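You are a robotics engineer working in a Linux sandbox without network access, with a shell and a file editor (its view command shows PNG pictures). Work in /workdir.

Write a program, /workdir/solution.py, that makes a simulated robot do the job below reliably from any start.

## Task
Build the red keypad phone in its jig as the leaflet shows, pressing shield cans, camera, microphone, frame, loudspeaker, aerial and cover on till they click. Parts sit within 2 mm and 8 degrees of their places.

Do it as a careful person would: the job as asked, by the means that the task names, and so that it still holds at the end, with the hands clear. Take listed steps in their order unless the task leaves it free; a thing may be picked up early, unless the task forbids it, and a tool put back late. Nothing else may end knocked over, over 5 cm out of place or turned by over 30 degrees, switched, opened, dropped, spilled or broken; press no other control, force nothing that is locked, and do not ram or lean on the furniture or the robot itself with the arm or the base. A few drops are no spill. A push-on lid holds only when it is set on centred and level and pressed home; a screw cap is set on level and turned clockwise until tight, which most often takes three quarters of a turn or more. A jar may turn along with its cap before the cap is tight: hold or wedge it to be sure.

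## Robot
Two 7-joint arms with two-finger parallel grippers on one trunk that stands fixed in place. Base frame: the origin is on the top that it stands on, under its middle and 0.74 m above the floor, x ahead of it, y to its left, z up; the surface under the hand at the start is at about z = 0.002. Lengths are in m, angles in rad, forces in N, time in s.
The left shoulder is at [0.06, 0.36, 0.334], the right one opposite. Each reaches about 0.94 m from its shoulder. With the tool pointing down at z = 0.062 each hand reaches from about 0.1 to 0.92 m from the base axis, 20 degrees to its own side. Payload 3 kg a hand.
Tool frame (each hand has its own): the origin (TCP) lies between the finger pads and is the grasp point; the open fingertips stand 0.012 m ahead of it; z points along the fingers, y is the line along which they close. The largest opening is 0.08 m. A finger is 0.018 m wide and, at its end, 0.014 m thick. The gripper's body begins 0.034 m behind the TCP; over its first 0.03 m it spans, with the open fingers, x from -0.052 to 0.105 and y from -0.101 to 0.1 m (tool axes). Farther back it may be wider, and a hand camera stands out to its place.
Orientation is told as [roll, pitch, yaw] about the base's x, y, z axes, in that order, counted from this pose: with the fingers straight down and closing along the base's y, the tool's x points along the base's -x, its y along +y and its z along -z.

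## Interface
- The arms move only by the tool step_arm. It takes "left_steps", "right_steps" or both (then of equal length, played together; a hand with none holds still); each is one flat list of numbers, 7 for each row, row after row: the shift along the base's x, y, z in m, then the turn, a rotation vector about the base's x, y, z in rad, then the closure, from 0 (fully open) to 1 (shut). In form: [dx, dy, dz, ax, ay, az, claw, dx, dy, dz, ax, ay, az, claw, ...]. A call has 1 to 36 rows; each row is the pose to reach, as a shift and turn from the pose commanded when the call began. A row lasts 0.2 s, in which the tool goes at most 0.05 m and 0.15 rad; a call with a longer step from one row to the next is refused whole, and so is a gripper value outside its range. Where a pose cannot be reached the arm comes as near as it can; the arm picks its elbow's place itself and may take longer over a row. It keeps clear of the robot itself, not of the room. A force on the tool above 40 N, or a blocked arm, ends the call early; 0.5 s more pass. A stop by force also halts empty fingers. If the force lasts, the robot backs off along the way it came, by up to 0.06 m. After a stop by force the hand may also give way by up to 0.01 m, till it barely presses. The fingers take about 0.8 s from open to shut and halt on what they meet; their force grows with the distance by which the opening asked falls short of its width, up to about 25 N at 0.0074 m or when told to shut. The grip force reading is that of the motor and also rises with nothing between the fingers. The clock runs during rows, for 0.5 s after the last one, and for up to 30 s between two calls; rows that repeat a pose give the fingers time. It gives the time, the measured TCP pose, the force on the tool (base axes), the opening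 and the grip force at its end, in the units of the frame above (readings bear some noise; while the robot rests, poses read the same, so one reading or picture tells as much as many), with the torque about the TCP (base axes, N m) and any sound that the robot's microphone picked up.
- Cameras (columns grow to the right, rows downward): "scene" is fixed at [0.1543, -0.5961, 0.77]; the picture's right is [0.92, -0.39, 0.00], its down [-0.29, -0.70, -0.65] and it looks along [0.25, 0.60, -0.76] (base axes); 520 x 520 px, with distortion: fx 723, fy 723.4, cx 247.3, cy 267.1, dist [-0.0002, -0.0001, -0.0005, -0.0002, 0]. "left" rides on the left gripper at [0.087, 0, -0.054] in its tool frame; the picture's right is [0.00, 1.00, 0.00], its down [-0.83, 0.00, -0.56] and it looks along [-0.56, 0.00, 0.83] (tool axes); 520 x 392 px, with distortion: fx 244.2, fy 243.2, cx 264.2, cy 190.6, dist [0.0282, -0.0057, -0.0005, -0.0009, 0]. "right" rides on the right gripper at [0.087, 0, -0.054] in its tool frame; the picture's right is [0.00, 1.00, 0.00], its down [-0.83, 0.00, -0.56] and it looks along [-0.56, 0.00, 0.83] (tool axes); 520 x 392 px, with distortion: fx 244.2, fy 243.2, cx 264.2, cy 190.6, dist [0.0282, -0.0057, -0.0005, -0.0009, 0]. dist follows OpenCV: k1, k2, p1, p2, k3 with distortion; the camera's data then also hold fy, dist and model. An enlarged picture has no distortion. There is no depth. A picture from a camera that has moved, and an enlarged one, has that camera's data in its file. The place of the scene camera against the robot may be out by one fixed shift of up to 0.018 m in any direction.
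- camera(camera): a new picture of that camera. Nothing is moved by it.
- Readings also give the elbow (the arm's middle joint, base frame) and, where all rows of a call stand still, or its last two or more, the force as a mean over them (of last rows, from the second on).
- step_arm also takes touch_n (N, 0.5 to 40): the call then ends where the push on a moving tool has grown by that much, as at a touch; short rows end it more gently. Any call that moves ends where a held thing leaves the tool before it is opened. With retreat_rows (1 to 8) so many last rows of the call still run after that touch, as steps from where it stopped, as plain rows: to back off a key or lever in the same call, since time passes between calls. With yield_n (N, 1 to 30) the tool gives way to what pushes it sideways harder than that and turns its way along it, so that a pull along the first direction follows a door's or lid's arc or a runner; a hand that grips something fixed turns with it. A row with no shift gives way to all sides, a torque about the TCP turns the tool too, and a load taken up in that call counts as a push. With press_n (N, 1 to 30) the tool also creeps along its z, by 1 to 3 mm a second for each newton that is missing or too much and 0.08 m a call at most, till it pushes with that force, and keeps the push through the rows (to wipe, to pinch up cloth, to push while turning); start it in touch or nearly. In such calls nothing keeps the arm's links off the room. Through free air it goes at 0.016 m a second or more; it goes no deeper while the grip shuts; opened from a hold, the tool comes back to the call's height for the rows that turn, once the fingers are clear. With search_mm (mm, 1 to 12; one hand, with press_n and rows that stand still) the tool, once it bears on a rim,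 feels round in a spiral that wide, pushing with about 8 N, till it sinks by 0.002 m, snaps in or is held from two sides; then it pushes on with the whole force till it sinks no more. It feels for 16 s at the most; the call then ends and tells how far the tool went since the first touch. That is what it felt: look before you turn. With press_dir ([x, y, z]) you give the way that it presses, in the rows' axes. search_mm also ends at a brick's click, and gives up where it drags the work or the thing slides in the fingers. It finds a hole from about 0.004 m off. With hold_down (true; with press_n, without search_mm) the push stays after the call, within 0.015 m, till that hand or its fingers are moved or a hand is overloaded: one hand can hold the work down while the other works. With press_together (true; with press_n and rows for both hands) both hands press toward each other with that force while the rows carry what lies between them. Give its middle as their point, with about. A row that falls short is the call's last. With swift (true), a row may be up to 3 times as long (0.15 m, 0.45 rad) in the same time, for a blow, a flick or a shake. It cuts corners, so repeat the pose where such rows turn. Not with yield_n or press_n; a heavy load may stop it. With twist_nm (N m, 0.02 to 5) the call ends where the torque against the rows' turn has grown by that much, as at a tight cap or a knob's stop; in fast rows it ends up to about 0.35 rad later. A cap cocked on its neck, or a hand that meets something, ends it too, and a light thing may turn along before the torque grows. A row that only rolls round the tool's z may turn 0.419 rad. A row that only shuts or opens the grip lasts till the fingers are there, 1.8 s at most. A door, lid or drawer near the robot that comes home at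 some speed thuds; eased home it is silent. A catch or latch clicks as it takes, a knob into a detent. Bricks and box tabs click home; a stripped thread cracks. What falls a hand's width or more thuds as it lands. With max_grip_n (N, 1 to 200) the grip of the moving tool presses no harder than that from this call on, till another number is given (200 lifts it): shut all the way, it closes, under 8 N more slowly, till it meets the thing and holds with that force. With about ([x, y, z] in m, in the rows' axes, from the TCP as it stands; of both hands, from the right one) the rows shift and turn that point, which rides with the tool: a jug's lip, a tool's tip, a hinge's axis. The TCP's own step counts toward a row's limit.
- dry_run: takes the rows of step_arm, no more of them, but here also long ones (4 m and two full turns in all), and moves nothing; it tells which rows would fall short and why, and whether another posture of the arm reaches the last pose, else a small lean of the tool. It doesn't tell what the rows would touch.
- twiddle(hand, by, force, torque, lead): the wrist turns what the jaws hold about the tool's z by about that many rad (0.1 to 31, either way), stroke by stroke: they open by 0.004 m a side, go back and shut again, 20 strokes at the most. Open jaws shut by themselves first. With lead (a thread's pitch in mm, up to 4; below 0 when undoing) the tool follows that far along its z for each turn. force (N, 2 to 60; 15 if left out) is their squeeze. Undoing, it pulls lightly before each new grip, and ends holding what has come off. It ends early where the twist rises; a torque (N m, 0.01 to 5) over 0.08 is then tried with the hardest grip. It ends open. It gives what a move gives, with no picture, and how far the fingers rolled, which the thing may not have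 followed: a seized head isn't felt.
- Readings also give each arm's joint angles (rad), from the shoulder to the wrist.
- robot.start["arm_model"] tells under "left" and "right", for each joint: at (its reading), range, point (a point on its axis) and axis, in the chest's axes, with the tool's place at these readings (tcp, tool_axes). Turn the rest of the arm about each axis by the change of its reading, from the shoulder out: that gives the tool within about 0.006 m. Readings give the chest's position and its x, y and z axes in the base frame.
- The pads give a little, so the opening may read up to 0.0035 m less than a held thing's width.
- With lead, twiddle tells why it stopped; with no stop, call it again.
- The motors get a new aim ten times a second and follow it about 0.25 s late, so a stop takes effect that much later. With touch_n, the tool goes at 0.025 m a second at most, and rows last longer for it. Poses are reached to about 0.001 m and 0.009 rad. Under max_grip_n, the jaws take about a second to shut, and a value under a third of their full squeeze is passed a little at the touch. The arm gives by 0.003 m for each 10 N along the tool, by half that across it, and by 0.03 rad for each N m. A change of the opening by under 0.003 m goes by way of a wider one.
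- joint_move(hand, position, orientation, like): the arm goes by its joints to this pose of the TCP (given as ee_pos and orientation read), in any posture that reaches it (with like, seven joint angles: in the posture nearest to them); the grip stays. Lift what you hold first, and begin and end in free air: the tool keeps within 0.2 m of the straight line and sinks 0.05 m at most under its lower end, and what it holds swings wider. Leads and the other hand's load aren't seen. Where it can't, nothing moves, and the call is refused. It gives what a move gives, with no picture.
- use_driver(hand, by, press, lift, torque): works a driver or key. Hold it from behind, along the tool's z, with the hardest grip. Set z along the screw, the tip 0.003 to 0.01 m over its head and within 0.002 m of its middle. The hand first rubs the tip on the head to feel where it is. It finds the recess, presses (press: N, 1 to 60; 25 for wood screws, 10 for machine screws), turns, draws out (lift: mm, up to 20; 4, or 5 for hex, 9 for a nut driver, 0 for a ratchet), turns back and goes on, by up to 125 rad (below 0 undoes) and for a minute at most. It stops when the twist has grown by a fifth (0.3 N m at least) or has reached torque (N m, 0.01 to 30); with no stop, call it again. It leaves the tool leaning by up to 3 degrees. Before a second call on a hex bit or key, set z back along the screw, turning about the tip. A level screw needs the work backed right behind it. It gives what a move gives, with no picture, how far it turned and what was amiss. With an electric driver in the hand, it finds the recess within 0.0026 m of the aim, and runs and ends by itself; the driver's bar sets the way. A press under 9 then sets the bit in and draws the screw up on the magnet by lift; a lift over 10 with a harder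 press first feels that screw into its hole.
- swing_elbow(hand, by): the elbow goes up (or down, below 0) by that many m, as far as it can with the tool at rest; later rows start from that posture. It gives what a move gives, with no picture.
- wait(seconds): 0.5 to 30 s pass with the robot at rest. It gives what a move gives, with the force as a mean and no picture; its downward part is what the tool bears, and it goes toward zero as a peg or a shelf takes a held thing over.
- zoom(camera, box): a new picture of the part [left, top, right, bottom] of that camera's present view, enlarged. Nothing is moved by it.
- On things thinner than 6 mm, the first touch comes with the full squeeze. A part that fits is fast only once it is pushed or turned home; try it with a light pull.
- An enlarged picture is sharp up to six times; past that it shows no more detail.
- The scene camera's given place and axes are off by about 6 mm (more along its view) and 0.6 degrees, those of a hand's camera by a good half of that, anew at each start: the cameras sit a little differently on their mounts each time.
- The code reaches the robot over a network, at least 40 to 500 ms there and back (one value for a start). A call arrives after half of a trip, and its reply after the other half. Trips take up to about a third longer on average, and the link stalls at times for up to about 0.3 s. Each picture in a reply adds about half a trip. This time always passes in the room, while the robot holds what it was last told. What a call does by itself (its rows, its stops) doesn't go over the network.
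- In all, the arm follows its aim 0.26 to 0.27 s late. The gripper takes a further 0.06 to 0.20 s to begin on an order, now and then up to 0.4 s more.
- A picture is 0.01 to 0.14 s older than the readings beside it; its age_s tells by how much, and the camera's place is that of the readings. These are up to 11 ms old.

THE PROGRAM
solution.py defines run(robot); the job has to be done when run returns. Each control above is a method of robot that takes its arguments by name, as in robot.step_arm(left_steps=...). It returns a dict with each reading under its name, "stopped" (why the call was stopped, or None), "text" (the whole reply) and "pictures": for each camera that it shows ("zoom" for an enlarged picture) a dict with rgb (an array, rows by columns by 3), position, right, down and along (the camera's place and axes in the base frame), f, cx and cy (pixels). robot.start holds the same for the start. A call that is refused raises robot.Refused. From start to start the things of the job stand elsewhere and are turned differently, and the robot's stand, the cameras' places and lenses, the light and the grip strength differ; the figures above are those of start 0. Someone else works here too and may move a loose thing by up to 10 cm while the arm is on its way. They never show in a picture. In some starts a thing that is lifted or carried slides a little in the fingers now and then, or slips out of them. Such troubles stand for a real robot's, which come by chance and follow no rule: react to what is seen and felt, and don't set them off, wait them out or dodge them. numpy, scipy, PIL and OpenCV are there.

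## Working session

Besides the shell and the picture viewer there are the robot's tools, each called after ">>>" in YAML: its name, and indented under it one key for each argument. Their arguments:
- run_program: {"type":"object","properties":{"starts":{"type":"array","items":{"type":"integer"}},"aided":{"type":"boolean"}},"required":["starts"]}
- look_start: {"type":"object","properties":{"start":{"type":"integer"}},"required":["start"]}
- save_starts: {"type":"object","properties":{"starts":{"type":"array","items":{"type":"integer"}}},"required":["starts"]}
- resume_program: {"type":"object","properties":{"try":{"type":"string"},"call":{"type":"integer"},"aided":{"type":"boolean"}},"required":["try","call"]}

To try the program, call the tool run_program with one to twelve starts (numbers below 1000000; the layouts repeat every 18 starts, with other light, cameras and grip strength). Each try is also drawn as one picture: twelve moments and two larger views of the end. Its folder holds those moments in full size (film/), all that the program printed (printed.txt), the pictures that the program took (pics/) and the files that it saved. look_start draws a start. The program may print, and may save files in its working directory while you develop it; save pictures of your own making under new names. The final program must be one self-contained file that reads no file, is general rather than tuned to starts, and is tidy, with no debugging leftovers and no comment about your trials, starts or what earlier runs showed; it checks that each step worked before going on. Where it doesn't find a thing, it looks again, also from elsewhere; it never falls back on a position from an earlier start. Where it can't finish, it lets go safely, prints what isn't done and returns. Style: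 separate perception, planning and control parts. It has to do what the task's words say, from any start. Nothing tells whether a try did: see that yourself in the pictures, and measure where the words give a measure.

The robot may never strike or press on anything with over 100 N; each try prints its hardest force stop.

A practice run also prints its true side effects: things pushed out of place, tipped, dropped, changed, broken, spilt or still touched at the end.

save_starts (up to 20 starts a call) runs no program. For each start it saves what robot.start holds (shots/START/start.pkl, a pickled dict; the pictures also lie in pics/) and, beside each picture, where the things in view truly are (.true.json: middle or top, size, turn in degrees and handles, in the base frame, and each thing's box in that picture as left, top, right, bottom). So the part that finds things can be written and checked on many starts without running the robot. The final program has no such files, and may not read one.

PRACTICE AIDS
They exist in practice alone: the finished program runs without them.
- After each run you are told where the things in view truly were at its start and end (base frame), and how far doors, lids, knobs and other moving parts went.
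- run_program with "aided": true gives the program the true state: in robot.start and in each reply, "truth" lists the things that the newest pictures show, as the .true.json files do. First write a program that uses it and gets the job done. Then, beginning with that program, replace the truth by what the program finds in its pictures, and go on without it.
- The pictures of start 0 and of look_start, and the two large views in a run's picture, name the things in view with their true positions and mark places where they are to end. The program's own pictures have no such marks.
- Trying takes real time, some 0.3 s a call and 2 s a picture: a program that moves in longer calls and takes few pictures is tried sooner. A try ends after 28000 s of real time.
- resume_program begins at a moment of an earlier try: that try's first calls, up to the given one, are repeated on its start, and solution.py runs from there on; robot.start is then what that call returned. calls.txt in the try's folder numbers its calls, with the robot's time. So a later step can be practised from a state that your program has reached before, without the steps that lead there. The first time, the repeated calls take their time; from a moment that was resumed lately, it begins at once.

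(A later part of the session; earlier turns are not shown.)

```bash
cd /workdir && cat src/d_survey.py; cat src/g_hand.py | sed -n 1,301p | head -c 16000
```

```text
# ======================================================================================
# Perception: the bench
# ======================================================================================

TALLEST, LEAFLET_SLOPE = 275.0, 1.38


def is_marking(model, T, view, others):
    """Whether what looks like the thing at T has rather the colours that another one bears there."""
    points = apply(T, model.face_points)
    seen = view.sample(view.project(points)[None], 1.0)[0]
    own = colour_match(seen, model.colours[model.face_owners]).mean()
    for other, place in others:
        labels = other.label_at(apply(inverse(place), points))
        if other.radius > model.radius and np.mean(colour_match(seen, other.colours[labels]) * other.known[labels]) > own + 0.05:
            return True
    return False


def blends_in(model, T, others):
    """Whether a larger thing has the colours that this one would show at T."""
    for other, place in others:
        labels = other.label_at(apply(inverse(place) @ T, model.face_points))
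        alike = colour_match(model.colours[model.face_owners], other.colours[labels]) * other.known[labels]
        if other.radius > model.radius and alike.mean() > 0.5:
            return True
    return False


def sightings(model, sheets, rest, enough=0.6, others=()):
    """The places where the pictures may show the thing, as (score, pose), the likeliest first."""
    found = []
    for sheet in list(sheets):
        for match, T in sheet.search(model, rest, 3):
            views = [view for view in sheet.views if view.sees(model.rim(T)).mean() > 0.1]
            if views and match > 0.25:
                result = fit(model, T, views, 1.5 + model.radius / 20)
                found.append((match * result.score / (1 + 2 * is_marking(model, result.pose, views[0], others)), result.pose))
        if any(score > enough for score, _ in found):
            sheets.insert(0, sheets.pop(sheets.index(sheet)))
            break
    return sorted(found, key=lambda sighting: -sighting[0])


def locate(model, thought, view):
    """The merit and pose of the best match for a thing that lies a short way at most from where it is thought to."""
    as_thought = fit(model, thought, [view])
    leads = sightings(model, [close_sheet(view, model, thought, 16)], thought[2, 3])
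    merit, T = max([(as_thought.score**3, as_thought.pose), *leads], key=lambda lead: lead[0])
    return merit, model.turned_to(T, yaw_of(thought))


def apart(A, B):
    return np.linalg.norm(A[:2, 3] - B[:2, 3])


def is_low(rgb):
    """Nothing tall on the bench is blue or green."""
    return is_green(rgb) | ((rgb[..., 2] > 1.6 * rgb[..., 0]) & (rgb[..., 2] > 60))


def beyond(model, T, points):
    """How far the points lie outside the thing's outline, seen from above; negative inside."""
    local = (points[..., :2] - T[:2, 3]) @ levelled(T)[:2, :2]
    return np.max(np.abs(local) - model.size[:2] / 2, axis=-1)


def covers(model, T, points, margin=0.0):
    return beyond(model, T, points) < margin


def top_of(model, T):
    return T[2, 3] + model.size[2] + model.radius * np.sin(tilt_of(T))


class Ground:
    """Where the mats lie, where they are bare, and what stands tall on them."""

    CELL = 2.5
    CORNER = np.array([0.0, -1000.0])
    SHAPE = (400, 800)

    def __init__(self, views):
        self.views = views
        xy = np.moveaxis(np.indices(self.SHAPE), 0, -1) * self.CELL + self.CORNER
        self.points = np.dstack([xy, np.full(self.SHAPE, MAT_TOP)])
        self.blue, self.green = (self._large_areas(test) for test in (is_blue, is_green))
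        self.blue_mat, self.green_mat = self._hull(self.blue), self._hull(self.green)

    def _large_areas(self, test):
        seen = np.any([view.shows(test, self.points) for view in self.views], axis=0)
        labels, _ = label(binary_opening(seen, iterations=2))
        return (labels > 0) & (np.bincount(labels.ravel())[labels] * self.CELL**2 > 9000)

    def _hull(self, cells):
        hull = np.zeros(self.SHAPE, np.uint8)
        if cells.any():
            cv2.fillConvexPoly(hull, cv2.convexHull(np.int32(np.argwhere(cells)[:, ::-1])), 1)
        return hull > 0

    def cell_of(self, points):
        cells = np.round((points[..., :2] - self.CORNER) / self.CELL).astype(int)
        return tuple(np.moveaxis(np.clip(cells, 0, np.array(self.SHAPE) - 1), -1, 0))

    def height_at(self, points):
        cells = self.cell_of(points)
        return MAT_TOP * (self.blue_mat[cells] | self.green_mat[cells])

    def tall_things(self, flat_things, where):
        """Heights at the points of all that hides the mats and is not known to be flat."""
        blue_zone, green_zone = (np.maximum.accumulate(mat, axis=0) for mat in (self.blue_mat, self.green_mat))
        green_zone = np.maximum.accumulate(green_zone[:, ::-1], axis=1)[:, ::-1]
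        hidden = (blue_zone | green_zone) & ~self.blue & ~self.green
        for model, T in flat_things:
            hidden &= ~covers(model, T, self.points, 6)
        hidden = binary_opening(hidden, iterations=4)
        ahead = np.cumsum(hidden, axis=0)
        depth = (ahead - np.maximum.accumulate(ahead * ~hidden, axis=0)) * self.CELL
        limit = np.where(blue_zone, np.minimum(LEAFLET_SLOPE * depth, TALLEST), TALLEST * hidden)
        heights = limit[self.cell_of(where)]
        for z in np.arange(TALLEST, 20, -15):
            points = np.dstack([where, np.full(heights.shape, z)])
            past = [view.shows(is_low, points) for view in self.views]
            heights[np.any(past, axis=0) & (heights > z)] = z
        return heights


class Bench:
    """What is known of the things on the bench."""

    def __init__(self):
        self.jig, self.trays, self.parts = phone_kit()
        self.ground = None
        self.stands = []  # the pedestals that the parts have left

    def loose(self):
        return [part for part in self.parts if not part.fitted]

    def things(self, but=()):
        known = [thing for thing in [self.jig, *self.trays, *self.parts] if thing.pose is not None]
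        return [(thing.model, thing.pose) for thing in known if thing not in but] + self.stands

    def neighbours(self, part, T):
        """The other parts that may hide some of this one at T."""
        return [(other.model, other.pose) for other in self.parts if other is not part and other.pose is not None
                and apart(other.pose, T) < other.model.radius + part.model.radius + 8]

    def close_to(self, part, T):
        """The stray parts that the fingers may meet when they go for this one at T."""
        return [other for other in self.parts if other is not part and other.pose is not None and not other.placed
                and not self.stands_on_tray(other) and covers(other.model, other.pose, part.model.rim(T), 18).any()]

    def find_jig(self, sheets):
        leads = sightings(self.jig.model, sheets, MAT_TOP)
        if leads and leads[0][0] > 0.4:
            self.jig.pose = self.jig.model.turned_to(leads[0][1], -np.pi / 2)
        return self.jig.pose is not None

    def credence(self, part, model, T):
        """How far to trust a sighting of the part in this guise. Its other sides are plain, and easily mistaken."""
        if model is part.guises[0]:
            return 1.0
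        return 0.0 if blends_in(model, T, self.things(but=[part])) else 0.8

    def find_part(self, part, sheets, least):
        """Takes the best sighting that is at least this good, and tells how good it is. Places that have failed count less."""
        leads = [(score * self.credence(part, model, T), T) for model in part.likely_guises
                 for score, T in sightings(model, sheets, part.rest, others=self.things(but=[part]))]
        leads = [(score / 2 ** sum(apart(T, miss) < 12 for miss in part.misses), T) for score, T in leads if score > least]
        if not leads:
            return 0.0
        scores, poses = zip(*sorted(leads, key=lambda lead: -lead[0]))
        yaw = -np.pi / 2 if part.pose is None else yaw_of(part.pose)
        poses = [T for i, T in enumerate(poses) if all(apart(T, before) > 12 for before in poses[:i])]
        part.pose, *part.leads = [part.model.turned_to(T, yaw) for T in poses[:4]]
        return scores[0]

    def lead_at(self, part, T, view):
        """The merit and pose of the best match near T, in any guise that the part may have."""
        leads = [(model, *locate(model, T, view)) for model in part.likely_guises]
        return max(((merit * self.credence(part, model, there), there) for model, merit, there in leads), key=lambda lead: lead[0])

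    def guise_at(self, part, T, views):
        """The model that suits the part as it lies near T, and its pose."""
        def rated(model):
            merit, there = locate(model, T, views[0])
            result = measure(model, there, views, self.neighbours(part, T))
            rating = np.sqrt(merit) * result.evidence * corner_likeness(model, result.pose, views[0])
            sunk = depth_in(self.things(but=[part]), self.ground, apply(result.pose, [(0, 0, model.size[2] / 2)])) > 0.5
            if model is not part.guises[0] and (sunk or tilt_of(result.pose) > 0.6 or result.score < 0.55):
                rating = 0.0
            log("    guise", part.guises.index(model), "%.2f" % merit, "sup %.2f like %.2f marks %.2f corner %.2f E %.2f cred %.1f" % (result.support, result.likeness, result.marks, corner_likeness(model, result.pose, views[0]), rating, self.credence(part, model, result.pose)), desc(result.pose), "sunk" * bool(sunk))
            return rating * self.credence(part, model, result.pose), model, there

        return max(map(rated, part.likely_guises), key=lambda rating: rating[0])[1:]

    def find_trays(self, sheets):
        for tray in self.trays:
            own = [part.pose[:3, 3] for part in self.loose() if part.tray is tray and part.pose is not None]
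            leads = [(score * covers(tray.model, T, np.reshape(own, (-1, 3)), -8).sum(), T)
                     for score, T in sightings(tray.model, sheets, MAT_TOP, enough=1.0)]
            score, T = max(leads, key=lambda lead: lead[0], default=(0, None))
            if score > 0.2 * max(len(own), 1):
                tray.pose = tray.model.turned_to(T, -np.pi / 2)

    def take_stock(self, sheets):
        for part in self.parts:
            self.find_part(part, sheets, 0.25)
        self.find_trays(sheets)
        for part in self.parts:
            if part.pose is not None and part.tray and part.tray.pose is not None:
                part.pose = part.model.turned_to(part.pose, yaw_of(part.tray.pose))

    @staticmethod
    def stands_on_tray(part):
        tray = part.tray
        return (tray is not None and tray.pose is not None and abs(part.pose[2, 3] - part.rest) < 2
                and covers(tray.model, tray.pose, part.pose[:3, 3]))

    def lies_on_a_part(self, part):
        return any(covers(other.model, other.pose, part.pose[:3, 3]) for other in self.parts
                   if other is not part and other.pose is not None and other.pose[2, 3] < part.pose[2, 3])

    def move_with_load(self, carrier, T):
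        """Notes that a tray or the jig has gone to T, and with it all that lies on it."""
        def moved_on(place):
            return T @ inverse(carrier.pose) @ place if covers(carrier.model, carrier.pose, place[:3, 3]) else place

        self.stands = [(model, moved_on(place)) for model, place in self.stands]
        for part in self.parts:
            part.pose = None if part.pose is None else moved_on(part.pose)
        carrier.pose = T

    def blocker(self, part):
        """A stray part that lies on this one or on the jig."""
        for other in self.parts:
            if other is not part and other.pose is not None and not other.placed and (other.model.radius < 40 or other.tries):
                rim = other.model.rim(other.pose)
                on_part = other.model.radius < part.model.radius and covers(part.model, part.pose, rim, 3).any()
                if on_part or covers(self.jig.model, self.jig.pose, rim, -1).any():
                    return other
        return None

    def laid_after(self, part):
        return [(other.model, other.place) for other in self.parts[self.parts.index(part) + 1:] if other.placed]

    def shake(self):
        """Notes that the fitted parts that still lie open to view have to be checked again."""
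        for part in self.parts:
            if part.fitted:
                depths = depths_in(self.laid_after(part), self.ground, apply(part.pose, part.model.face_points))
                part.shaken = np.mean(depths < 0) > 0.35
        for part in self.parts:
            part.fitted &= not part.shaken

    def measure_hosts(self, part, looks):
        """Fits the parts that carry others anew, as they shift a little under each press."""
        if part.model.radius > 60:
            align(self.jig.model, self.jig.pose, looks, self.neighbours(self.jig, self.jig.pose) + [(part.model, part.place)])
            return
        part.host.pose = align(part.host.model, part.host.pose, looks, self.neighbours(part.host, part.host.pose))
        log("   host", part.host.name, desc(inverse(self.jig.pose) @ part.host.pose))
        for other in self.parts:
            if other.fitted and other.model.radius < 60:
                other.pose = other.place
            elif other.fitted and other is not part.host and any(guest.host is other for guest in self.loose()):
                result = fit(other.model, other.pose, [views[-1] for views in looks], 1.0, LEVEL, self.neighbours(other, other.pose))
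                log("   host", other.name, desc(inverse(self.jig.pose) @ result.pose), "sup %.2f vis %.2f" % (result.support, result.visible))
                if result.support > 0.5 and result.visible > 0.08:
                    other.pose = between(other.pose, result.pose, 0.6)

    def drop(self, part):
        """Takes a part that was lost in the air to lie on what is under it."""
        T = levelled(part.pose)
        part.pose = at_height(T, np.median(self.heights_under(part, T)))

    def heights_under(self, part, T):
        return depths_in(self.things(but=[part]), self.ground, part.model.rim(T) * [1, 1, 0])


def twist(part):
    return abs(wrap(yaw_of(part.model.turned_to(part.pose, yaw_of(part.place))) - yaw_of(part.place)))


def misfit(part):
    """How far the part's outline lies from its place: sideways, and upward."""
    off = part.model.rim(part.model.turned_to(part.pose, yaw_of(part.place))) - part.model.rim(part.place)
    return np.linalg.norm(off.mean(0)[:2]) + part.model.radius * twist(part) / 2, off[:, 2].max()


def borne_by_catch(part, T):
    """The measured pose T, raised where a part that has yet to click seems to lie deeper than it can."""
    rise = part.place[2, 3] + CLICK_RISE - T[2, 3]
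    caught = part.press and part.face_up and not part.clicked and apart(T, part.place) < 2.5
    return raised(levelled(T), rise) if caught and 0.5 < rise < 3 else T


def would_click_askew(part):
    return part.press and not part.clicked and twist(part) > 0.085 + 0.003 * part.tries


def lies_in_place(part):
    """Whether the part is in its pocket, or, if it has yet to click, in the pocket's mouth."""
    sideways, up = misfit(part)
    if part.press:
        return sideways < (3.0 if part.clicked else 1.7) and up < CLICK_RISE + 1.4 and not would_click_askew(part)
    leeway = 1 + 0.2 * min(part.nudges, 2)
    return max(sideways, up) < 1.2 * leeway and tilt_of(part.pose) < 0.08 * leeway


def lies_near_place(part):
    sideways, up = misfit(part)
    return sideways < 3.5 and up < 5 and not would_click_askew(part)


# ======================================================================================
# Control
# ======================================================================================

SIDES = ("left", "right")
MOST_ROWS = 36
BLOCKED = 6.0  # newtons against the fingers where they should be free


class Trouble(Exception):
    """A step did not work; the job looks again and tries anew."""


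class Refusal(Trouble):
    """The robot has not carried out a call."""


class Link:
    """Makes the calls to the robot, and keeps the latest readings and what was heard and felt."""

    def __init__(self, robot):
        self.robot, self.reply, self.sounds = robot, robot.start, set()
        self.knocks = []  # where the hands were when a call was stopped by force

    def call(self, control, **arguments):
        try:
            reply = getattr(self.robot, control)(**arguments)
        except self.robot.Refused as refusal:
            raise Refusal(f"{control} was refused: {refusal}") from None
        self.sounds.update(sound.strip() for sound in (reply.get("heard") or "").split(","))
        if "clock" in reply and "left_ee_pos" in reply:
            self.reply = reply
            if "passed its limit" in (reply.get("stopped") or ""):
                self.knocks += [1000 * np.array(reply[f"{side}_ee_pos"]) for side in SIDES]
        return reply

    def has_heard(self, sound):
        """Whether the sound has come since this was last asked."""
        heard = sound in self.sounds
        self.sounds.discard(sound)
        return heard

    def has_knocked(self, point, radius):
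        """Whether a hand has knocked against something near the point since this was last asked."""
        knocks, self.knocks = self.knocks, []
        return any(np.linalg.norm(spot - point) < radius for spot in knocks)


class Hand:
    """One arm with its gripper and camera."""

    def __init__(self, side, link, room):
        self.side, self.link = side, link
        chest = np.eye(4)
        chest[:3, :3] = Rotation.from_matrix(np.array(link.reply["chest axes"]).T).as_matrix()
        chest[:3, 3] = 1000 * np.array(link.reply["chest position"])
        scene_camera = 1000 * np.array(link.reply["pictures"]["scene"]["position"])
        self.planner = Planner(Kinematics(link.reply["arm_model"][side], chest), room, chest[:3, 3], scene_camera)
        self.eye = Eye()
        self.asked_opening = FULL_OPENING
        self.reluctance = 0.0  # to use this hand rather than the other
        self.swaying = False

    def reading(self, name):
        return np.array(self.link.reply[f"{self.side}_{name}"])

    @property
    def joints(self):
        return self.reading("joint angles")

    @property
    def tool(self):
        turn = Rotation.from_euler("xyz", self.reading("orientation")).as_rotvec()
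        return pose(1000 * self.reading("ee_pos"), turn) @ FINGERS_DOWN

    @property
    def yaw(self):
        return yaw_of(self.tool @ FINGERS_DOWN)

    @property
    def opening(self):
        return 1000 * float(self.reading("width"))

    @property
    def push(self):
        return float(self.reading("contact_force")[2])

    def rows(self, shifts, openings=None, yaws=0.0, **options):
        """Runs rows of shifts and turns from the present pose. Tells why it stopped, if it did."""
        openings = np.broadcast_to(self.asked_opening if openings is None else openings, len(shifts))
        turns = np.outer(np.broadcast_to(yaws, len(shifts)), UP)
        rows = np.c_[np.array(shifts) / 1000, turns, np.clip(1 - openings / FULL_OPENING, 0, 1)]
        self.asked_opening = openings[-1]
        return self.link.call("step_arm", **{f"{self.side}_steps": rows.ravel().tolist()}, **options)["stopped"]

    def shift(self, shift, pace=45.0, **options):
        """Moves in a straight line, by about the pace in each row."""
        count = min(int(np.linalg.norm(shift) / pace) + 1, MOST_ROWS)
        return self.rows(np.arange(1, count + 1)[:, None] / count * np.array(shift), **options)

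    def set_opening(self, opening, rows=1):
        if abs(opening - self.asked_opening) > 0.5:
            self.rows(np.zeros((rows, 3)), np.linspace(self.opening, min(opening, FULL_OPENING), rows + 1)[1:])

    def move_joints(self, T, like):
        """One even turn of the joints. False if the robot refuses it."""
        try:
            reply = self.link.call("joint_move", hand=self.side, position=(T[:3, 3] / 1000).tolist(),
                                   orientation=roll_pitch_yaw(T @ FINGERS_DOWN).tolist(), like=np.array(like).tolist())
        except Refusal:
            log("refused")
            return False
        if reply["stopped"]:
            raise Trouble(reply["stopped"])
        return True

    def reach(self, T):
        """A short move that keeps the arm's posture. Tells whether the hand has got there."""
        self.swaying = False
        if self.move_joints(T, self.joints):
            return True
        stopped = self.shift(T[:3, 3] - self.tool[:3, 3], pace=5)
        if stopped:
            raise Trouble(stopped)
        return np.linalg.norm(T[:3, 3] - self.tool[:3, 3]) < 2.5

    def move_near(self, T):
        if not self.reach(T):
            self.give_up(T)

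    def give_up(self, *poses):
        self.planner.missed += poses
        raise Trouble(f"the {self.side} hand does not get there")

    def rise(self):
        """Goes up to the height for travel. Close to the arm's base, that may only be reached farther out."""
        T, outward = at_height(self.tool, self.planner.floor), unit(from_base([self], self.tool))
        if self.tool[2, 3] < T[2, 3] - 1.5 and not any(self.reach(shifted(T, out * outward)) for out in (0, 15, 35)):
            self.give_up(T)

    def open_up(self):
        """Opens the fingers out of the camera's way, where they have room."""
        self.rise()
        self.set_opening(FULL_OPENING)

    def follow(self, goal, T=None, splits=3):
        """Turns the joints evenly to the goal, where the tool is at T. What is refused whole is tried in halves."""
        if self.move_joints(self.planner.kinematics.forward(goal)[2][0] if T is None else T, goal):
            return True
        if not splits:
            self.planner.shun(goal)
        return splits and self.follow((self.joints + goal) / 2, None, splits - 1) and self.follow(goal, T, splits - 1)

    def go(self, *poses, then=()):
        """Travels to the first pose, in a posture from which the others can be reached."""
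        if np.abs(poses[0] - self.tool)[:3, :3].max() < 0.1 and np.linalg.norm(poses[0][:3, 3] - self.tool[:3, 3]) < 2:
            return
        self.rise()
        self.swaying = True
        for _ in range(4):
            way = self.planner.way_to(self.joints, poses, then)
            if way is None and not self.back_out(poses):
                break
            if way and all(self.travel(q, poses[0] if q is way[-1] else None) for q in way):
                return
        self.give_up(*poses)

    def travel(self, goal, T):
        before = self.joints
        arrived = self.follow(goal, T)
        if np.abs(self.joints - before).max() > 0.05:
            self.planner.visited = [before, *self.planner.visited[:30]]
        return arrived

    def back_out(self, poses):
        """Where no way leads on to poses that can be reached, an empty hand goes a step back along the way it came."""
        planner = self.planner
        if len(planner.load) or not planner.visited or np.isinf(planner.effort(poses)):
            return False
        log("   back out")
        return self.follow(planner.visited.pop(0))

    def settle(self, T, sideways, upward):
        """Comes down to a near pose, anew until the arm lands within the tolerances. False if it meets something."""
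        for attempt in range(7):
            self.move_near(raised(T, 2.5))
            if self.push < BLOCKED:
                self.move_near(T)
            if self.push >= BLOCKED:
                return False
            within = np.array([sideways, sideways, upward]) + 0.03 * attempt
            if np.all(np.abs(self.tool - T)[:3, 3] < within + 0.2) and np.all(np.abs(self.steady_tool() - T)[:3, 3] < within):
                return True
        if np.abs(self.tool - T)[:3, 3].max() > 1.3:
            self.give_up(T)
        return True

    def steady_tool(self):
        return self.zoom(PICTURE / 2, 6).tool

    def holds(self, width, squeeze):
        return width - squeeze + 0.7 < self.opening < width + 2.5 and self.reading("grasp_force") > 1.5

    def let_go(self):
        """Whatever went before: sets down what the fingers hold, and rises."""
        if len(self.planner.load) and self.reading("grasp_force") > 1.5:
            self.shift((0, 0, TIP - self.tool[2, 3]), pace=4, touch_n=3)
        self.planner.carry()
        if self.tool[2, 3] < TRAVEL_HEIGHT - 6:
            self.set_opening(min(self.opening + 4, FULL_OPENING))
            self.shift((0, 0, TRAVEL_HEIGHT - self.tool[2, 3]), pace=10)

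    def press(self, most):
        """Presses down in small steps until the force is reached or a click is heard. Tells whether one was."""
        self.link.call("wait", seconds=0.5)
        idle = self.push
        for _ in range(20):
            self.rows([(0, 0, -0.45), (0, 0, -0.9), (0, 0, -0.9), (0, 0, -0.9)])
            log("    press z %.2f F %.1f" % (self.tool[2, 3] - TIP, self.push - idle))
            if self.link.has_heard("snap"):
                return True
            if self.push - idle > most - 2:
                break
        return False

    def touch_down(self, force):
        """Sinks till the fingertips bear on what lies under them."""
        self.rows(np.zeros((8, 3)), press_n=force, press_dir=[0, 0, -1])
        log("    touch z %.2f F %.1f" % (self.tool[2, 3] - TIP, self.push))

    def drag(self, shift, turn=0.0, wiggle=0.0):
        """Bears lightly on what lies under the fingers, moves and turns with it, and lifts off."""
        self.touch_down(2)
        shares, angles = np.r_[np.linspace(0, 1, 22), np.ones(MOST_ROWS - 22)], np.linspace(0, 2 * np.pi, 10)
        shifts = np.outer(shares, shift)
        shifts[22:32, :2] += wiggle * np.c_[np.cos(angles), np.sin(angles)]
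        self.rows(shifts, yaws=turn * shares**1.5, press_n=2, press_dir=[0, 0, -1])
        log("    drag z %.2f F %.1f" % (self.tool[2, 3] - TIP, self.push))
        self.shift((0, 0, 8), pace=4)

    def zoom(self, middle, power):
        if self.swaying:
            self.link.call("wait", seconds=0.5)
            self.swaying = False
        half = PICTURE / 2 / power
        middle = np.clip(middle, half, PICTURE - half)
        box = np.clip(np.r_[middle - half, middle + half], 0, np.tile(PICTURE, 2))
        picture = self.link.call("zoom", camera=self.side, box=box.tolist())["pictures"]["zoom"]
        if power == 1:
            self.eye.balance(picture["rgb"])
        return View(picture, self.eye, self.eye.tool_pose(picture, self.tool), self.opening)

    def look(self, point, radius):
        """A picture of a ball round the point."""
        local = apply(inverse(self.tool @ self.eye.mount), point)
        middle = PICTURE / 2 + NOMINAL_FOCAL * local[:2] / local[2]
        return self.zoom(middle, np.clip(PICTURE[1] / 2 * local[2] / NOMINAL_FOCAL / (radius + 0.03 * local[2]), 1.05, 6))

    def overview(self):
        """The whole picture, and four enlarged ones that cover the bench below."""
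        return self.zoom(PICTURE / 2, 1), [self.zoom(np.array(middle), 2.6)
                                           for middle in itertools.product((166, 358), (76, 218))]


class Arms:
    """Both hands. One works while the other waits out of the way."""

    def __init__(self, link, room):
        self.hands = [Hand(side, link, room) for side in SIDES]
        self.unfit, self.parking, self.working = [], {}, None

    def other(self, hand):
        return self.hands[hand is self.hands[0]]

    def choose_parking(self, work):
        for hand in self.hands:
            hand.planner.other = NOBODY
            self.parking[hand] = parking(hand, work)

    def free(self):
        """The hands, for planning as if each had the other one parked."""
        for hand in self.hands:
            other = self.other(hand)
            hand.planner.other = other.planner.body(self.parking[other][1])
        return self.hands

    def park(self, hand):
        other, T = self.other(hand), self.parking[hand][0]
        hand.planner.other = other.planner.body(other.joints)
        if np.linalg.norm(T[:3, 3] - hand.tool[:3, 3]) > 20:
            hand.go(T)

    def use(self, hand):
        other = self.other(hand)
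        self.park(other)
        hand.planner.other = other.planner.body(other.joints)
        self.working = hand
        hand.reluctance, other.reluctance = 0.0, 1.5 + 20 * (other in self.unfit)
        return hand
```

```bash
cd /workdir && cat src/d_find.py; sed -n 1,127p src/b_parts.py; cat dev/x5.py; cat dev/build.sh; cat dev/off.py
```

```text
# ======================================================================================
# Perception: searching for a model anywhere in the pictures from one camera place
# ======================================================================================


class Sheet:
    """The pictures from one camera place, laid out on a level plane. Rows run along y, columns along x."""

    PLANE = 10.0
    DIRECTIONS = 8

    def __init__(self, views, middle, half_size, cell):
        self.views, self.cell, self.eye = views, cell, views[0].camera[:3, 3]
        self.corner = np.array(middle[:2]) - half_size
        size = np.ceil(2 * np.broadcast_to(half_size, 2) / cell / 8).astype(int) * 8
        self.image, self.valid = np.zeros((*size[::-1], 3), np.float32), np.zeros(size[::-1], bool)
        corners = np.float32([(0, 0), (size[0], 0), size, (0, size[1])]) / 4 + np.float32(size) * 3 / 8
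        coarse = self.ground(np.moveaxis(np.mgrid[3.5:size[1]:8, 3.5:size[0]:8][::-1], 0, -1))
        for view in views:
            seen = np.kron(view.sees(coarse, margin=6), np.ones((8, 8), bool))
            warp = cv2.getPerspectiveTransform(corners, np.float32(view.project(self.ground(corners))))
            self.image[seen] = cv2.warpPerspective(view.image, warp, tuple(map(int, size)), borderMode=cv2.BORDER_REPLICATE,
                                                   flags=cv2.INTER_LINEAR | cv2.WARP_INVERSE_MAP)[seen]
            self.valid |= seen
        self.levels = {}

    def ground(self, cells):
        xy = self.corner + cells * self.cell
        return np.concatenate([xy, np.full((*xy.shape[:-1], 1), self.PLANE)], axis=-1)

    def level(self, shrink):
        """The sheet at a coarser scale, and per direction how clear an edge lies at or next to each cell."""
        if shrink not in self.levels:
            image = cv2.resize(self.image, None, fx=1 / shrink, fy=1 / shrink, interpolation=cv2.INTER_AREA)
            valid = cv2.erode(np.uint8(self.valid[::shrink, ::shrink]), np.ones((3, 3)))
            gx, gy = (cv2.Sobel(image, cv2.CV_32F, k, 1 - k, scale=1 / 8) for k in (1, 0))
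            xx, xy, yy = ((a * b).sum(-1) for a, b in ((gx, gx), (gx, gy), (gy, gy)))
            edges = []
            for angle in np.arange(self.DIRECTIONS) * 2 * np.pi / self.DIRECTIONS:
                along = (xx - yy) * np.float32(np.cos(angle)) + 2 * xy * np.float32(np.sin(angle))
                edge = np.maximum(along / (xx + yy + 0.045**2), 0) * valid
                edges.append(np.uint8(40 * edge + 60 * cv2.dilate(edge, np.ones((3, 3)))))
            self.levels[shrink] = image, valid, edges
        return self.levels[shrink]

    def maps(self, model, cells_per_radius):
        """The scale that suits the model, and at that scale the maps of edges and of the model's colours."""
        shrink = int(np.clip(2 ** np.round(np.log2(model.radius / cells_per_radius / self.cell)), 1, 8))
        image, valid, edges = self.level(shrink)
        return shrink, edges, [np.uint8(100 * colour_match(image, shade) * valid) for shade in model.template[3]]

    def direction(self, normals):
        angles = np.arctan2(normals[..., 1], normals[..., 0])
        return np.round(angles / np.pi * self.DIRECTIONS).astype(int) % self.DIRECTIONS

    def search(self, model, rest, count):
        """The likeliest level poses of a thing whose underside is at about the height rest, with their scores."""
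        shrink, edges, faces = self.maps(model, 22)
        rows, columns = edges[0].shape
        top = rest + model.patches[0].z
        scale = (self.eye[2] - self.PLANE) / (self.eye[2] - top) / self.cell / shrink
        pad = int(model.radius * scale) + 2
        edges, faces = ([np.pad(m, pad).astype(np.uint16) for m in maps] for maps in (edges, faces))
        points, normals, spots, _, shade_of = model.template

        def total(maps, which, offsets):
            sums = np.zeros((rows, columns), np.uint16)
            for k, (x, y) in zip(which, np.round(offsets[:, :2] * scale).astype(int) + pad):
                sums += maps[k][y:y + rows, x:x + columns]
            return sums.astype(np.float32) / (100 * len(which))

        period = 2 * np.pi / model.symmetry if model.symmetry else 1e-3
        best, yaws = np.zeros((2, rows, columns), np.float32)
        for yaw in np.linspace(0, period, int(period * model.radius * scale / 2.2) + 1, endpoint=False):
            turn = flat(0, 0, 0, yaw)
            score = total(edges, self.direction(apply(turn, normals)), apply(turn, points))
            score *= total(faces, shade_of, apply(turn, spots))
            yaws[score > best] = yaw
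            np.maximum(best, score, out=best)
        found = []
        for _ in range(count):
            row, column = np.unravel_index(best.argmax(), best.shape)
            ray = self.ground(np.array([column, row]) * shrink + (shrink - 1) / 2) - self.eye
            middle = self.eye + ray * (top - self.eye[2]) / ray[2]
            found.append((float(best[row, column]), flat(*middle[:2], rest, yaws[row, column])))
            cv2.circle(best, (int(column), int(row)), int(0.6 * model.radius * scale) + 1, 0, -1)
        return found

    def rate(self, model, maps, turns, places):
        """Scores for many poses, given as rotation matrices (n, 3, 3) and positions (n, 3)."""
        shrink, edges, faces = maps
        points, normals, spots, _, shade_of = model.template

        def cells(local):
            rays = local @ turns.transpose(0, 2, 1) + (places - self.eye)[:, None]
            xy = self.eye[:2] + rays[..., :2] * (self.PLANE - self.eye[2]) / rays[..., 2:]
            return ((xy - self.corner) / self.cell + 0.5) / shrink

        def mean(layers, which, at):
            at = np.clip(at.astype(int), 0, np.array(layers[0].shape[::-1]) - 1)
            return np.array(layers)[which, at[..., 1], at[..., 0]].mean(1) / 100

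        at = cells(points)
        along = cells(points + np.cross(UP, normals)) - at
        return mean(edges, self.direction(along[..., ::-1] * [1, -1]), at) * mean(faces, shade_of, cells(spots))


def close_sheet(view, model, T, spare):
    """A sheet of one picture, round a thing at T."""
    eye = view.camera[:3, 3]
    stretch = (eye[2] - Sheet.PLANE) / (eye[2] - T[2, 3] - model.size[2])
    return Sheet([view], eye + stretch * (T[:3, 3] - eye), stretch * (model.radius + spare), model.radius / 44)


def hunt(model, T, views, cover=()):
    """The pose of a thing that may lie aslant near T, by trying many poses and narrowing down on the best."""
    random = np.random.default_rng(0)
    sheets = [close_sheet(view, model, T, 25) for view in views]
    ray = T[:3, 3] - sheets[0].eye
    spread = np.array([1.0, 1.0, 6.0, 0.35, 0.35, 0.15])
    guesses = random.normal(0, spread, (6000, 6)) + [0, 0, 3, 0, 0, 0]
    for detail, rounds in ((11, (0.4, 0.3, 0.2)), (22, (0.15, 0.1, 0.06))):
        maps = [sheet.maps(model, detail) for sheet in sheets]
        for share in rounds:
            turns = Rotation.from_rotvec(guesses[:, 3:]).as_matrix() @ T[:3, :3]
            places = T[:3, 3] + guesses[:, :3] + guesses[:, 2:3] * [*ray[:2] / ray[2], 0]
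            places += model.size[2] * (T[:3, 2] - turns[:, :, 2])
            score = np.prod([sheet.rate(model, m, turns, places) for sheet, m in zip(sheets, maps)], axis=0)
            best = np.argsort(-score)[:150]
            guesses = np.vstack([guesses[best], np.repeat(guesses[best], 12, 0) + random.normal(0, share * spread, (1800, 6))])
    fits = []
    for i in best[::25]:
        start = pose(places[i])
        start[:3, :3] = turns[i]
        fits.append(fit(model, fit(model, start, views, 1.0, FREE, cover).pose, views, 0.7, FREE, cover))
    return max(fits, key=lambda f: f.score)


def corner_likeness(model, T, view):
    """How well the corners show the thing's colour; it tells which way a cut corner points."""
    body = model.patches[0]
    pixels = view.project(apply(T, np.c_[0.92 * body.outline, np.full(len(body.outline), body.z)]))
    return float(colour_match(view.sample(pixels[None])[0], model.colours[0]).mean())


def measure(model, T, views, cover=()):
    """The pose of a thing near T from two pictures, the steeper one first."""
    result = resolve(model, T, views, cover)
    if model.symmetry == 1 and model.radius < 20:
        turned = fit(model, result.pose @ flat(0, 0, 0, np.pi), views, 0.7, FREE, cover)
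        result = max(result, turned, key=lambda f: f.support + corner_likeness(model, f.pose, views[0]))
    if result.support < 0.65 and model.radius < 20:
        result = max(result, resolve(model, T @ flat(0, 0, 0, np.pi / 2), views, cover), key=lambda f: f.score)
    if result.support < 0.65:
        result = max(result, hunt(model, T, views, cover), key=lambda f: f.score)
    return result


def laid_flat(model, T, views, levels, cover=()):
    """A pose that is level but for noise, fitted as level, and on one of the levels if it is near that."""
    if tilt_of(T) > max(0.025, 0.7 / model.radius):
        return T
    T = fit(model, levelled(T), views, 0.7, UPRIGHT, cover).pose
    rise = min(np.array(levels) - T[2, 3], key=abs)
    return fit(model, along_sight(T, views[-1], rise), views[-1:], 0.7, LEVEL, cover).pose if abs(rise) < 1 else T


def align(model, T, looks, cover):
    """Fits a thing of known height in the last picture of two looks, and shifts the looks till they agree on it."""
    fits = [fit(model, T, views[-1:], 1.5, LEVEL, cover) for views in looks]
    if any(result.support < 0.5 or result.visible < 0.08 for result in fits):
        return T
    agreed = between(fits[0].pose, fits[1].pose, 0.65)
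    for result, views in zip(fits, looks):
        for view in views:
            view.tool = agreed @ inverse(result.pose) @ view.tool
    return agreed


def measure_held(model, view, held):
    """Fits a part in the fingers, in the tool's frame. As they close it may ride up and roll, but hardly slide or twist."""
    freedom = np.array([0.2, 1, 3, 0.2, 0.1, 0.02]) if model.radius < 25 else np.array([3, 3, 3, 0.05, 0.05, 0.1])
    fits = []
    for rise, reach in ((0, 1.5), (-1.5, 1.5), (1.5, 1.5), (0, 4)):
        fits.append(fit(model, view.tool @ pose((0, 0, rise)) @ held, [view], reach, freedom, axes=view.tool))
        if fits[-1].support > 0.7:
            break
    best = max(fits, key=lambda f: f.support)
    return replace(best, pose=inverse(view.tool) @ best.pose)


# ======================================================================================
# The build, in the leaflet's order
# ======================================================================================

MAT_TOP, TRAY_TOP = 2.0, 6.0
CLICK_RISE = 1.5  # a part lies this much higher before it has clicked
ACROSS, ALONG = 0, 1  # the part's axis along which the fingers close


@dataclass
class Grip:
    axis: int
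    tip: float  # height of the fingertips over the part's underside
    shifts: tuple = (0,)  # of the fingers along the gripped sides
    squeeze: float = 3.0
    block: Patch = None  # what the fingers close on, if that is not the part's body


@dataclass
class Press:
    spot: tuple  # on the part
    axis: int
    force: float  # the most that it bears, in newtons


@dataclass(eq=False)
class Thing:
    name: str
    model: Model
    rest: float = MAT_TOP  # the usual height of its underside
    pose: np.ndarray = None
    leads: list = field(default_factory=list)  # further places where it may be
    hauled: bool = False

    @property
    def place(self):
        return self.pose


@dataclass(eq=False)
class Part(Thing):
    host: Thing = None
    seat: tuple = None  # in the host's frame
    fitting_grips: list = None
    press: Press = None
    guises: list = None  # its models as it may lie, face up first
    tray: Thing = None
    handled: bool = False
    placed: bool = False  # let go at its place
    clicked: bool = False
    fitted: bool = False  # seen to be home
    shaken: bool = False  # it may have come loose since
    tries: int = 0
    presses: int = 0  # since it was last set down
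    nudges: int = 0
    misses: list = field(default_factory=list)  # where it was last looked for and not seen clearly
    doubts: int = 0  # such looks at the place where it is now thought to be
    failed_grasps: list = field(default_factory=list)

    @property
    def face_up(self):
        return self.model is self.guises[0]

    @property
    def likely_guises(self):
        return self.guises if self.handled or len(self.misses) > 3 else [self.model]

    @property
    def grips(self):
        if self.face_up:
            return self.fitting_grips
        return [Grip(axis, 0.3) for axis in (ACROSS, ALONG) if 6 < self.model.size[axis] < 70]

    @property
    def place(self):
        """Where it belongs."""
        fitted = isinstance(self.host, Part) and self.host.fitted
        return levelled(self.host.pose if fitted else self.host.place) @ flat(*self.seat)

    @property
    def mouth(self):
        """Where it is let go."""
        return raised(self.place, CLICK_RISE - 0.7 if self.press else 0)


def phone_kit():
    """The jig, the two trays and the parts."""
    jig = Thing("jig", jig_model())
    wide, small = Thing("wide tray", tray_model(236)), Thing("small tray", tray_model(186))
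    parts = []

    def add(name, model, tray, host, seat, grips, press=None, on_stand=13.1):
        parts.append(Part(name, model, on_stand if tray else MAT_TOP, host=host, seat=seat, fitting_grips=grips, press=press,
                          guises=[model, face_down(model, UNDERSIDES.get(name, ())), *on_sides(model)], tray=tray))
        return parts[-1]

    spread = (0, -15, 15, -30, 30)
    shell = add("front shell", shell_model(), None, jig, (0, 0, 10), [Grip(ACROSS, 1.5, spread)])
    add("earpiece", earpiece_model(), small, shell, (0, 54.3, 1.7), [Grip(ACROSS, 0.6, (-4.8, 4.8))])
    add("display", display_model(), wide, shell, (0, 17.1, 1.9), [Grip(ALONG, 0.7), Grip(ACROSS, 0.5)])
    add("keypad", keypad_model(), wide, shell, (0, -38.5, 0.2), [Grip(ACROSS, 2.7), Grip(ALONG, 2.7)])
    board = add("circuit board", board_model(), wide, shell, (0, 0, 5.0), [Grip(ACROSS, -0.5, spread[:3])])
    add("small shield can", can_model(15, 13, 2.6), small, board, (13.5, 29, 1.1),
        [Grip(ALONG, 0.4), Grip(ACROSS, 0.4)], Press((0, 0, 2.4), ALONG, 14), on_stand=11.3)
    add("large shield can", can_model(24, 20, 2.6), None, board, (-9, 29, 1.1),
        [Grip(ALONG, 0.5, (0, -5, 5)), Grip(ACROSS, 0.5, (0, -5, 5))], Press((0, 0, 2.4), ALONG, 14))
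    add("microphone", microphone_model(), small, board, (14, -53, 1.1),
        [Grip(ACROSS, 0, (5, -5)), Grip(ALONG, 0, (5, -5))], Press((0, 0, 2.3), ACROSS, 12))
    add("camera", camera_model(), small, board, (0, 50, 1.1),
        [Grip(ACROSS, 1, (5, -5)), Grip(ALONG, 1, (5, -5))], Press((0, 0, 5.7), ACROSS, 12))
    frame = add("inner frame", frame_model(), None, board, (0, 0, 1.1),
                [Grip(ACROSS, 2.5, spread)], Press((0, -1, 3.8), ACROSS, 18))
    add("aerial", aerial_model(), small, frame, (0, -54.4, 4.4),
        [Grip(ALONG, 1.6), Grip(ACROSS, 1.6)], Press((0, 0, 4.1), ACROSS, 5))
    add("vibration motor", motor_model(), small, frame, (14.7, 20, 3.8), [Grip(ALONG, 0.4)])
    add("loudspeaker", loudspeaker_model(), small, frame, (-8, 26, 3.8),
        [Grip(ALONG, 1.6), Grip(ACROSS, 1.6)], Press((0, 0, 5.3), ALONG, 10))
    add("SIM card", sim_model(), small, frame, (0, -22, 2.6),
        [Grip(ALONG, -1.2, squeeze=2), Grip(ACROSS, -3, squeeze=2)])
    add("torch", torch_model(), small, frame, (15, 54, 3.8), [Grip(ACROSS, 2.8), Grip(ALONG, 2.8)])
    add("earphone jack", jack_model(), small, frame, (-15.4, 52.4, 3.8), [Grip(ACROSS, 2.5), Grip(ALONG, 2.5)])
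    add("battery", battery_model(), None, frame, (0, -19.1, 3.8), [Grip(ACROSS, 3.3), Grip(ALONG, 3.3)])
    add("back cover", cover_model(), None, shell, (0, 0, 7.5),
        [Grip(ACROSS, 4, spread)], Press((0, 0, 10.7), ALONG, 25))
    return jig, [wide, small], parts



# ---- practice harness: lets some parts fall near the jig, to exercise the recovery ----
_lay5, _dropped, _rng = Builder.lay, set(), []
def _lay_or_drop(self, part, grasp, held, goal):
    if not _rng: _rng.append(np.random.default_rng(int(1e6 * abs(self.start['left_contact_force'][0]) + 1e4 * abs(self.start['right_ee_pos'][0]) + 1e3 * abs(self.start['right_contact_force'][1]))))
    rng = _rng[0]
    if part.name in _dropped or apart(goal, part.place) > 1 or grasp.roll_over or rng.random() > 0.36:
        if apart(goal, part.place) < 1: _dropped.add(part.name)
        return _lay5(self, part, grasp, held, goal)
    _dropped.add(part.name)
    hand, things = grasp.hand, self.bench.things(but=[part])
    there = None
    for k in range(14):
        s = max(0.3, 1 - rng.uniform(0, 110) / apart(part.pose, goal))
        T = between(levelled(part.pose @ flat(0, 0, 0, grasp.turn)), goal, s) @ flat(*rng.normal(0, 8, 2), 0, rng.normal(0, .25))
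        T = at_height(T, self.bench.heights_under(part, T).max())
        if there is None: there = T
        if not any(make_room(part, g, T, things, self.bench.ground) > 0.2 for g in plain_grasps(part, T)):
            there = T; break
        if k == 0 and rng.random() < 0.35: break
    load = np.vstack([part.model.rim(held)[::4], finger_points(grasp.width, grasp.width)[::40]])
    tool = there @ inverse(held)
    hand.planner.carry(load, carrying_height(things, load, (hand.tool, tool)))
    hand.rise(); hand.go(at_height(tool, hand.planner.floor))
    hand.set_opening(grasp.width + 8); hand.planner.carry()
    on = (goal - there)[:3, 3] * [1, 1, 0]
    hand.shift(on * min(1, rng.uniform(5, 45) / np.linalg.norm(on)) + [0, 0, 3])
    part.pose = hand.tool @ held @ flat(0, 0, 0, -grasp.turn)
    raise Trouble(f'HARNESS drop {part.name} at ' + desc(inverse(self.bench.jig.pose) @ there))
Builder.lay = _lay_or_drop
#!/bin/bash
# dev/build.sh [extra.py] : src + dev helpers + extras -> solution.py.  R=runs/NNN_startK/state_CALL.pk dev/build.sh resumes from that checkpoint
cd /workdir; cat src/[a-z]_*.py dev/devlog.py dev/devrun.py "$@" > solution.py
if [ -n "$R" ]; then echo "RESUME = '/workdir/$R'" >> solution.py; fi
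python -m py_compile solution.py; python -m pyflakes solution.py 2>/dev/null | grep -v redefinition | head
# offline: restore a checkpoint
exec(open('/workdir/dev/lib.py').read())
exec(open('/workdir/dev/devrun.py').read())
def state(k,which=-1):
    fs=sorted(glob.glob(f'/workdir/runs/03[46]_start{k}/state_*.pk'))+sorted(glob.glob(f'/workdir/runs/039_start{k}/state_*.pk'))
    return restore(fs[which]) if fs else None
```

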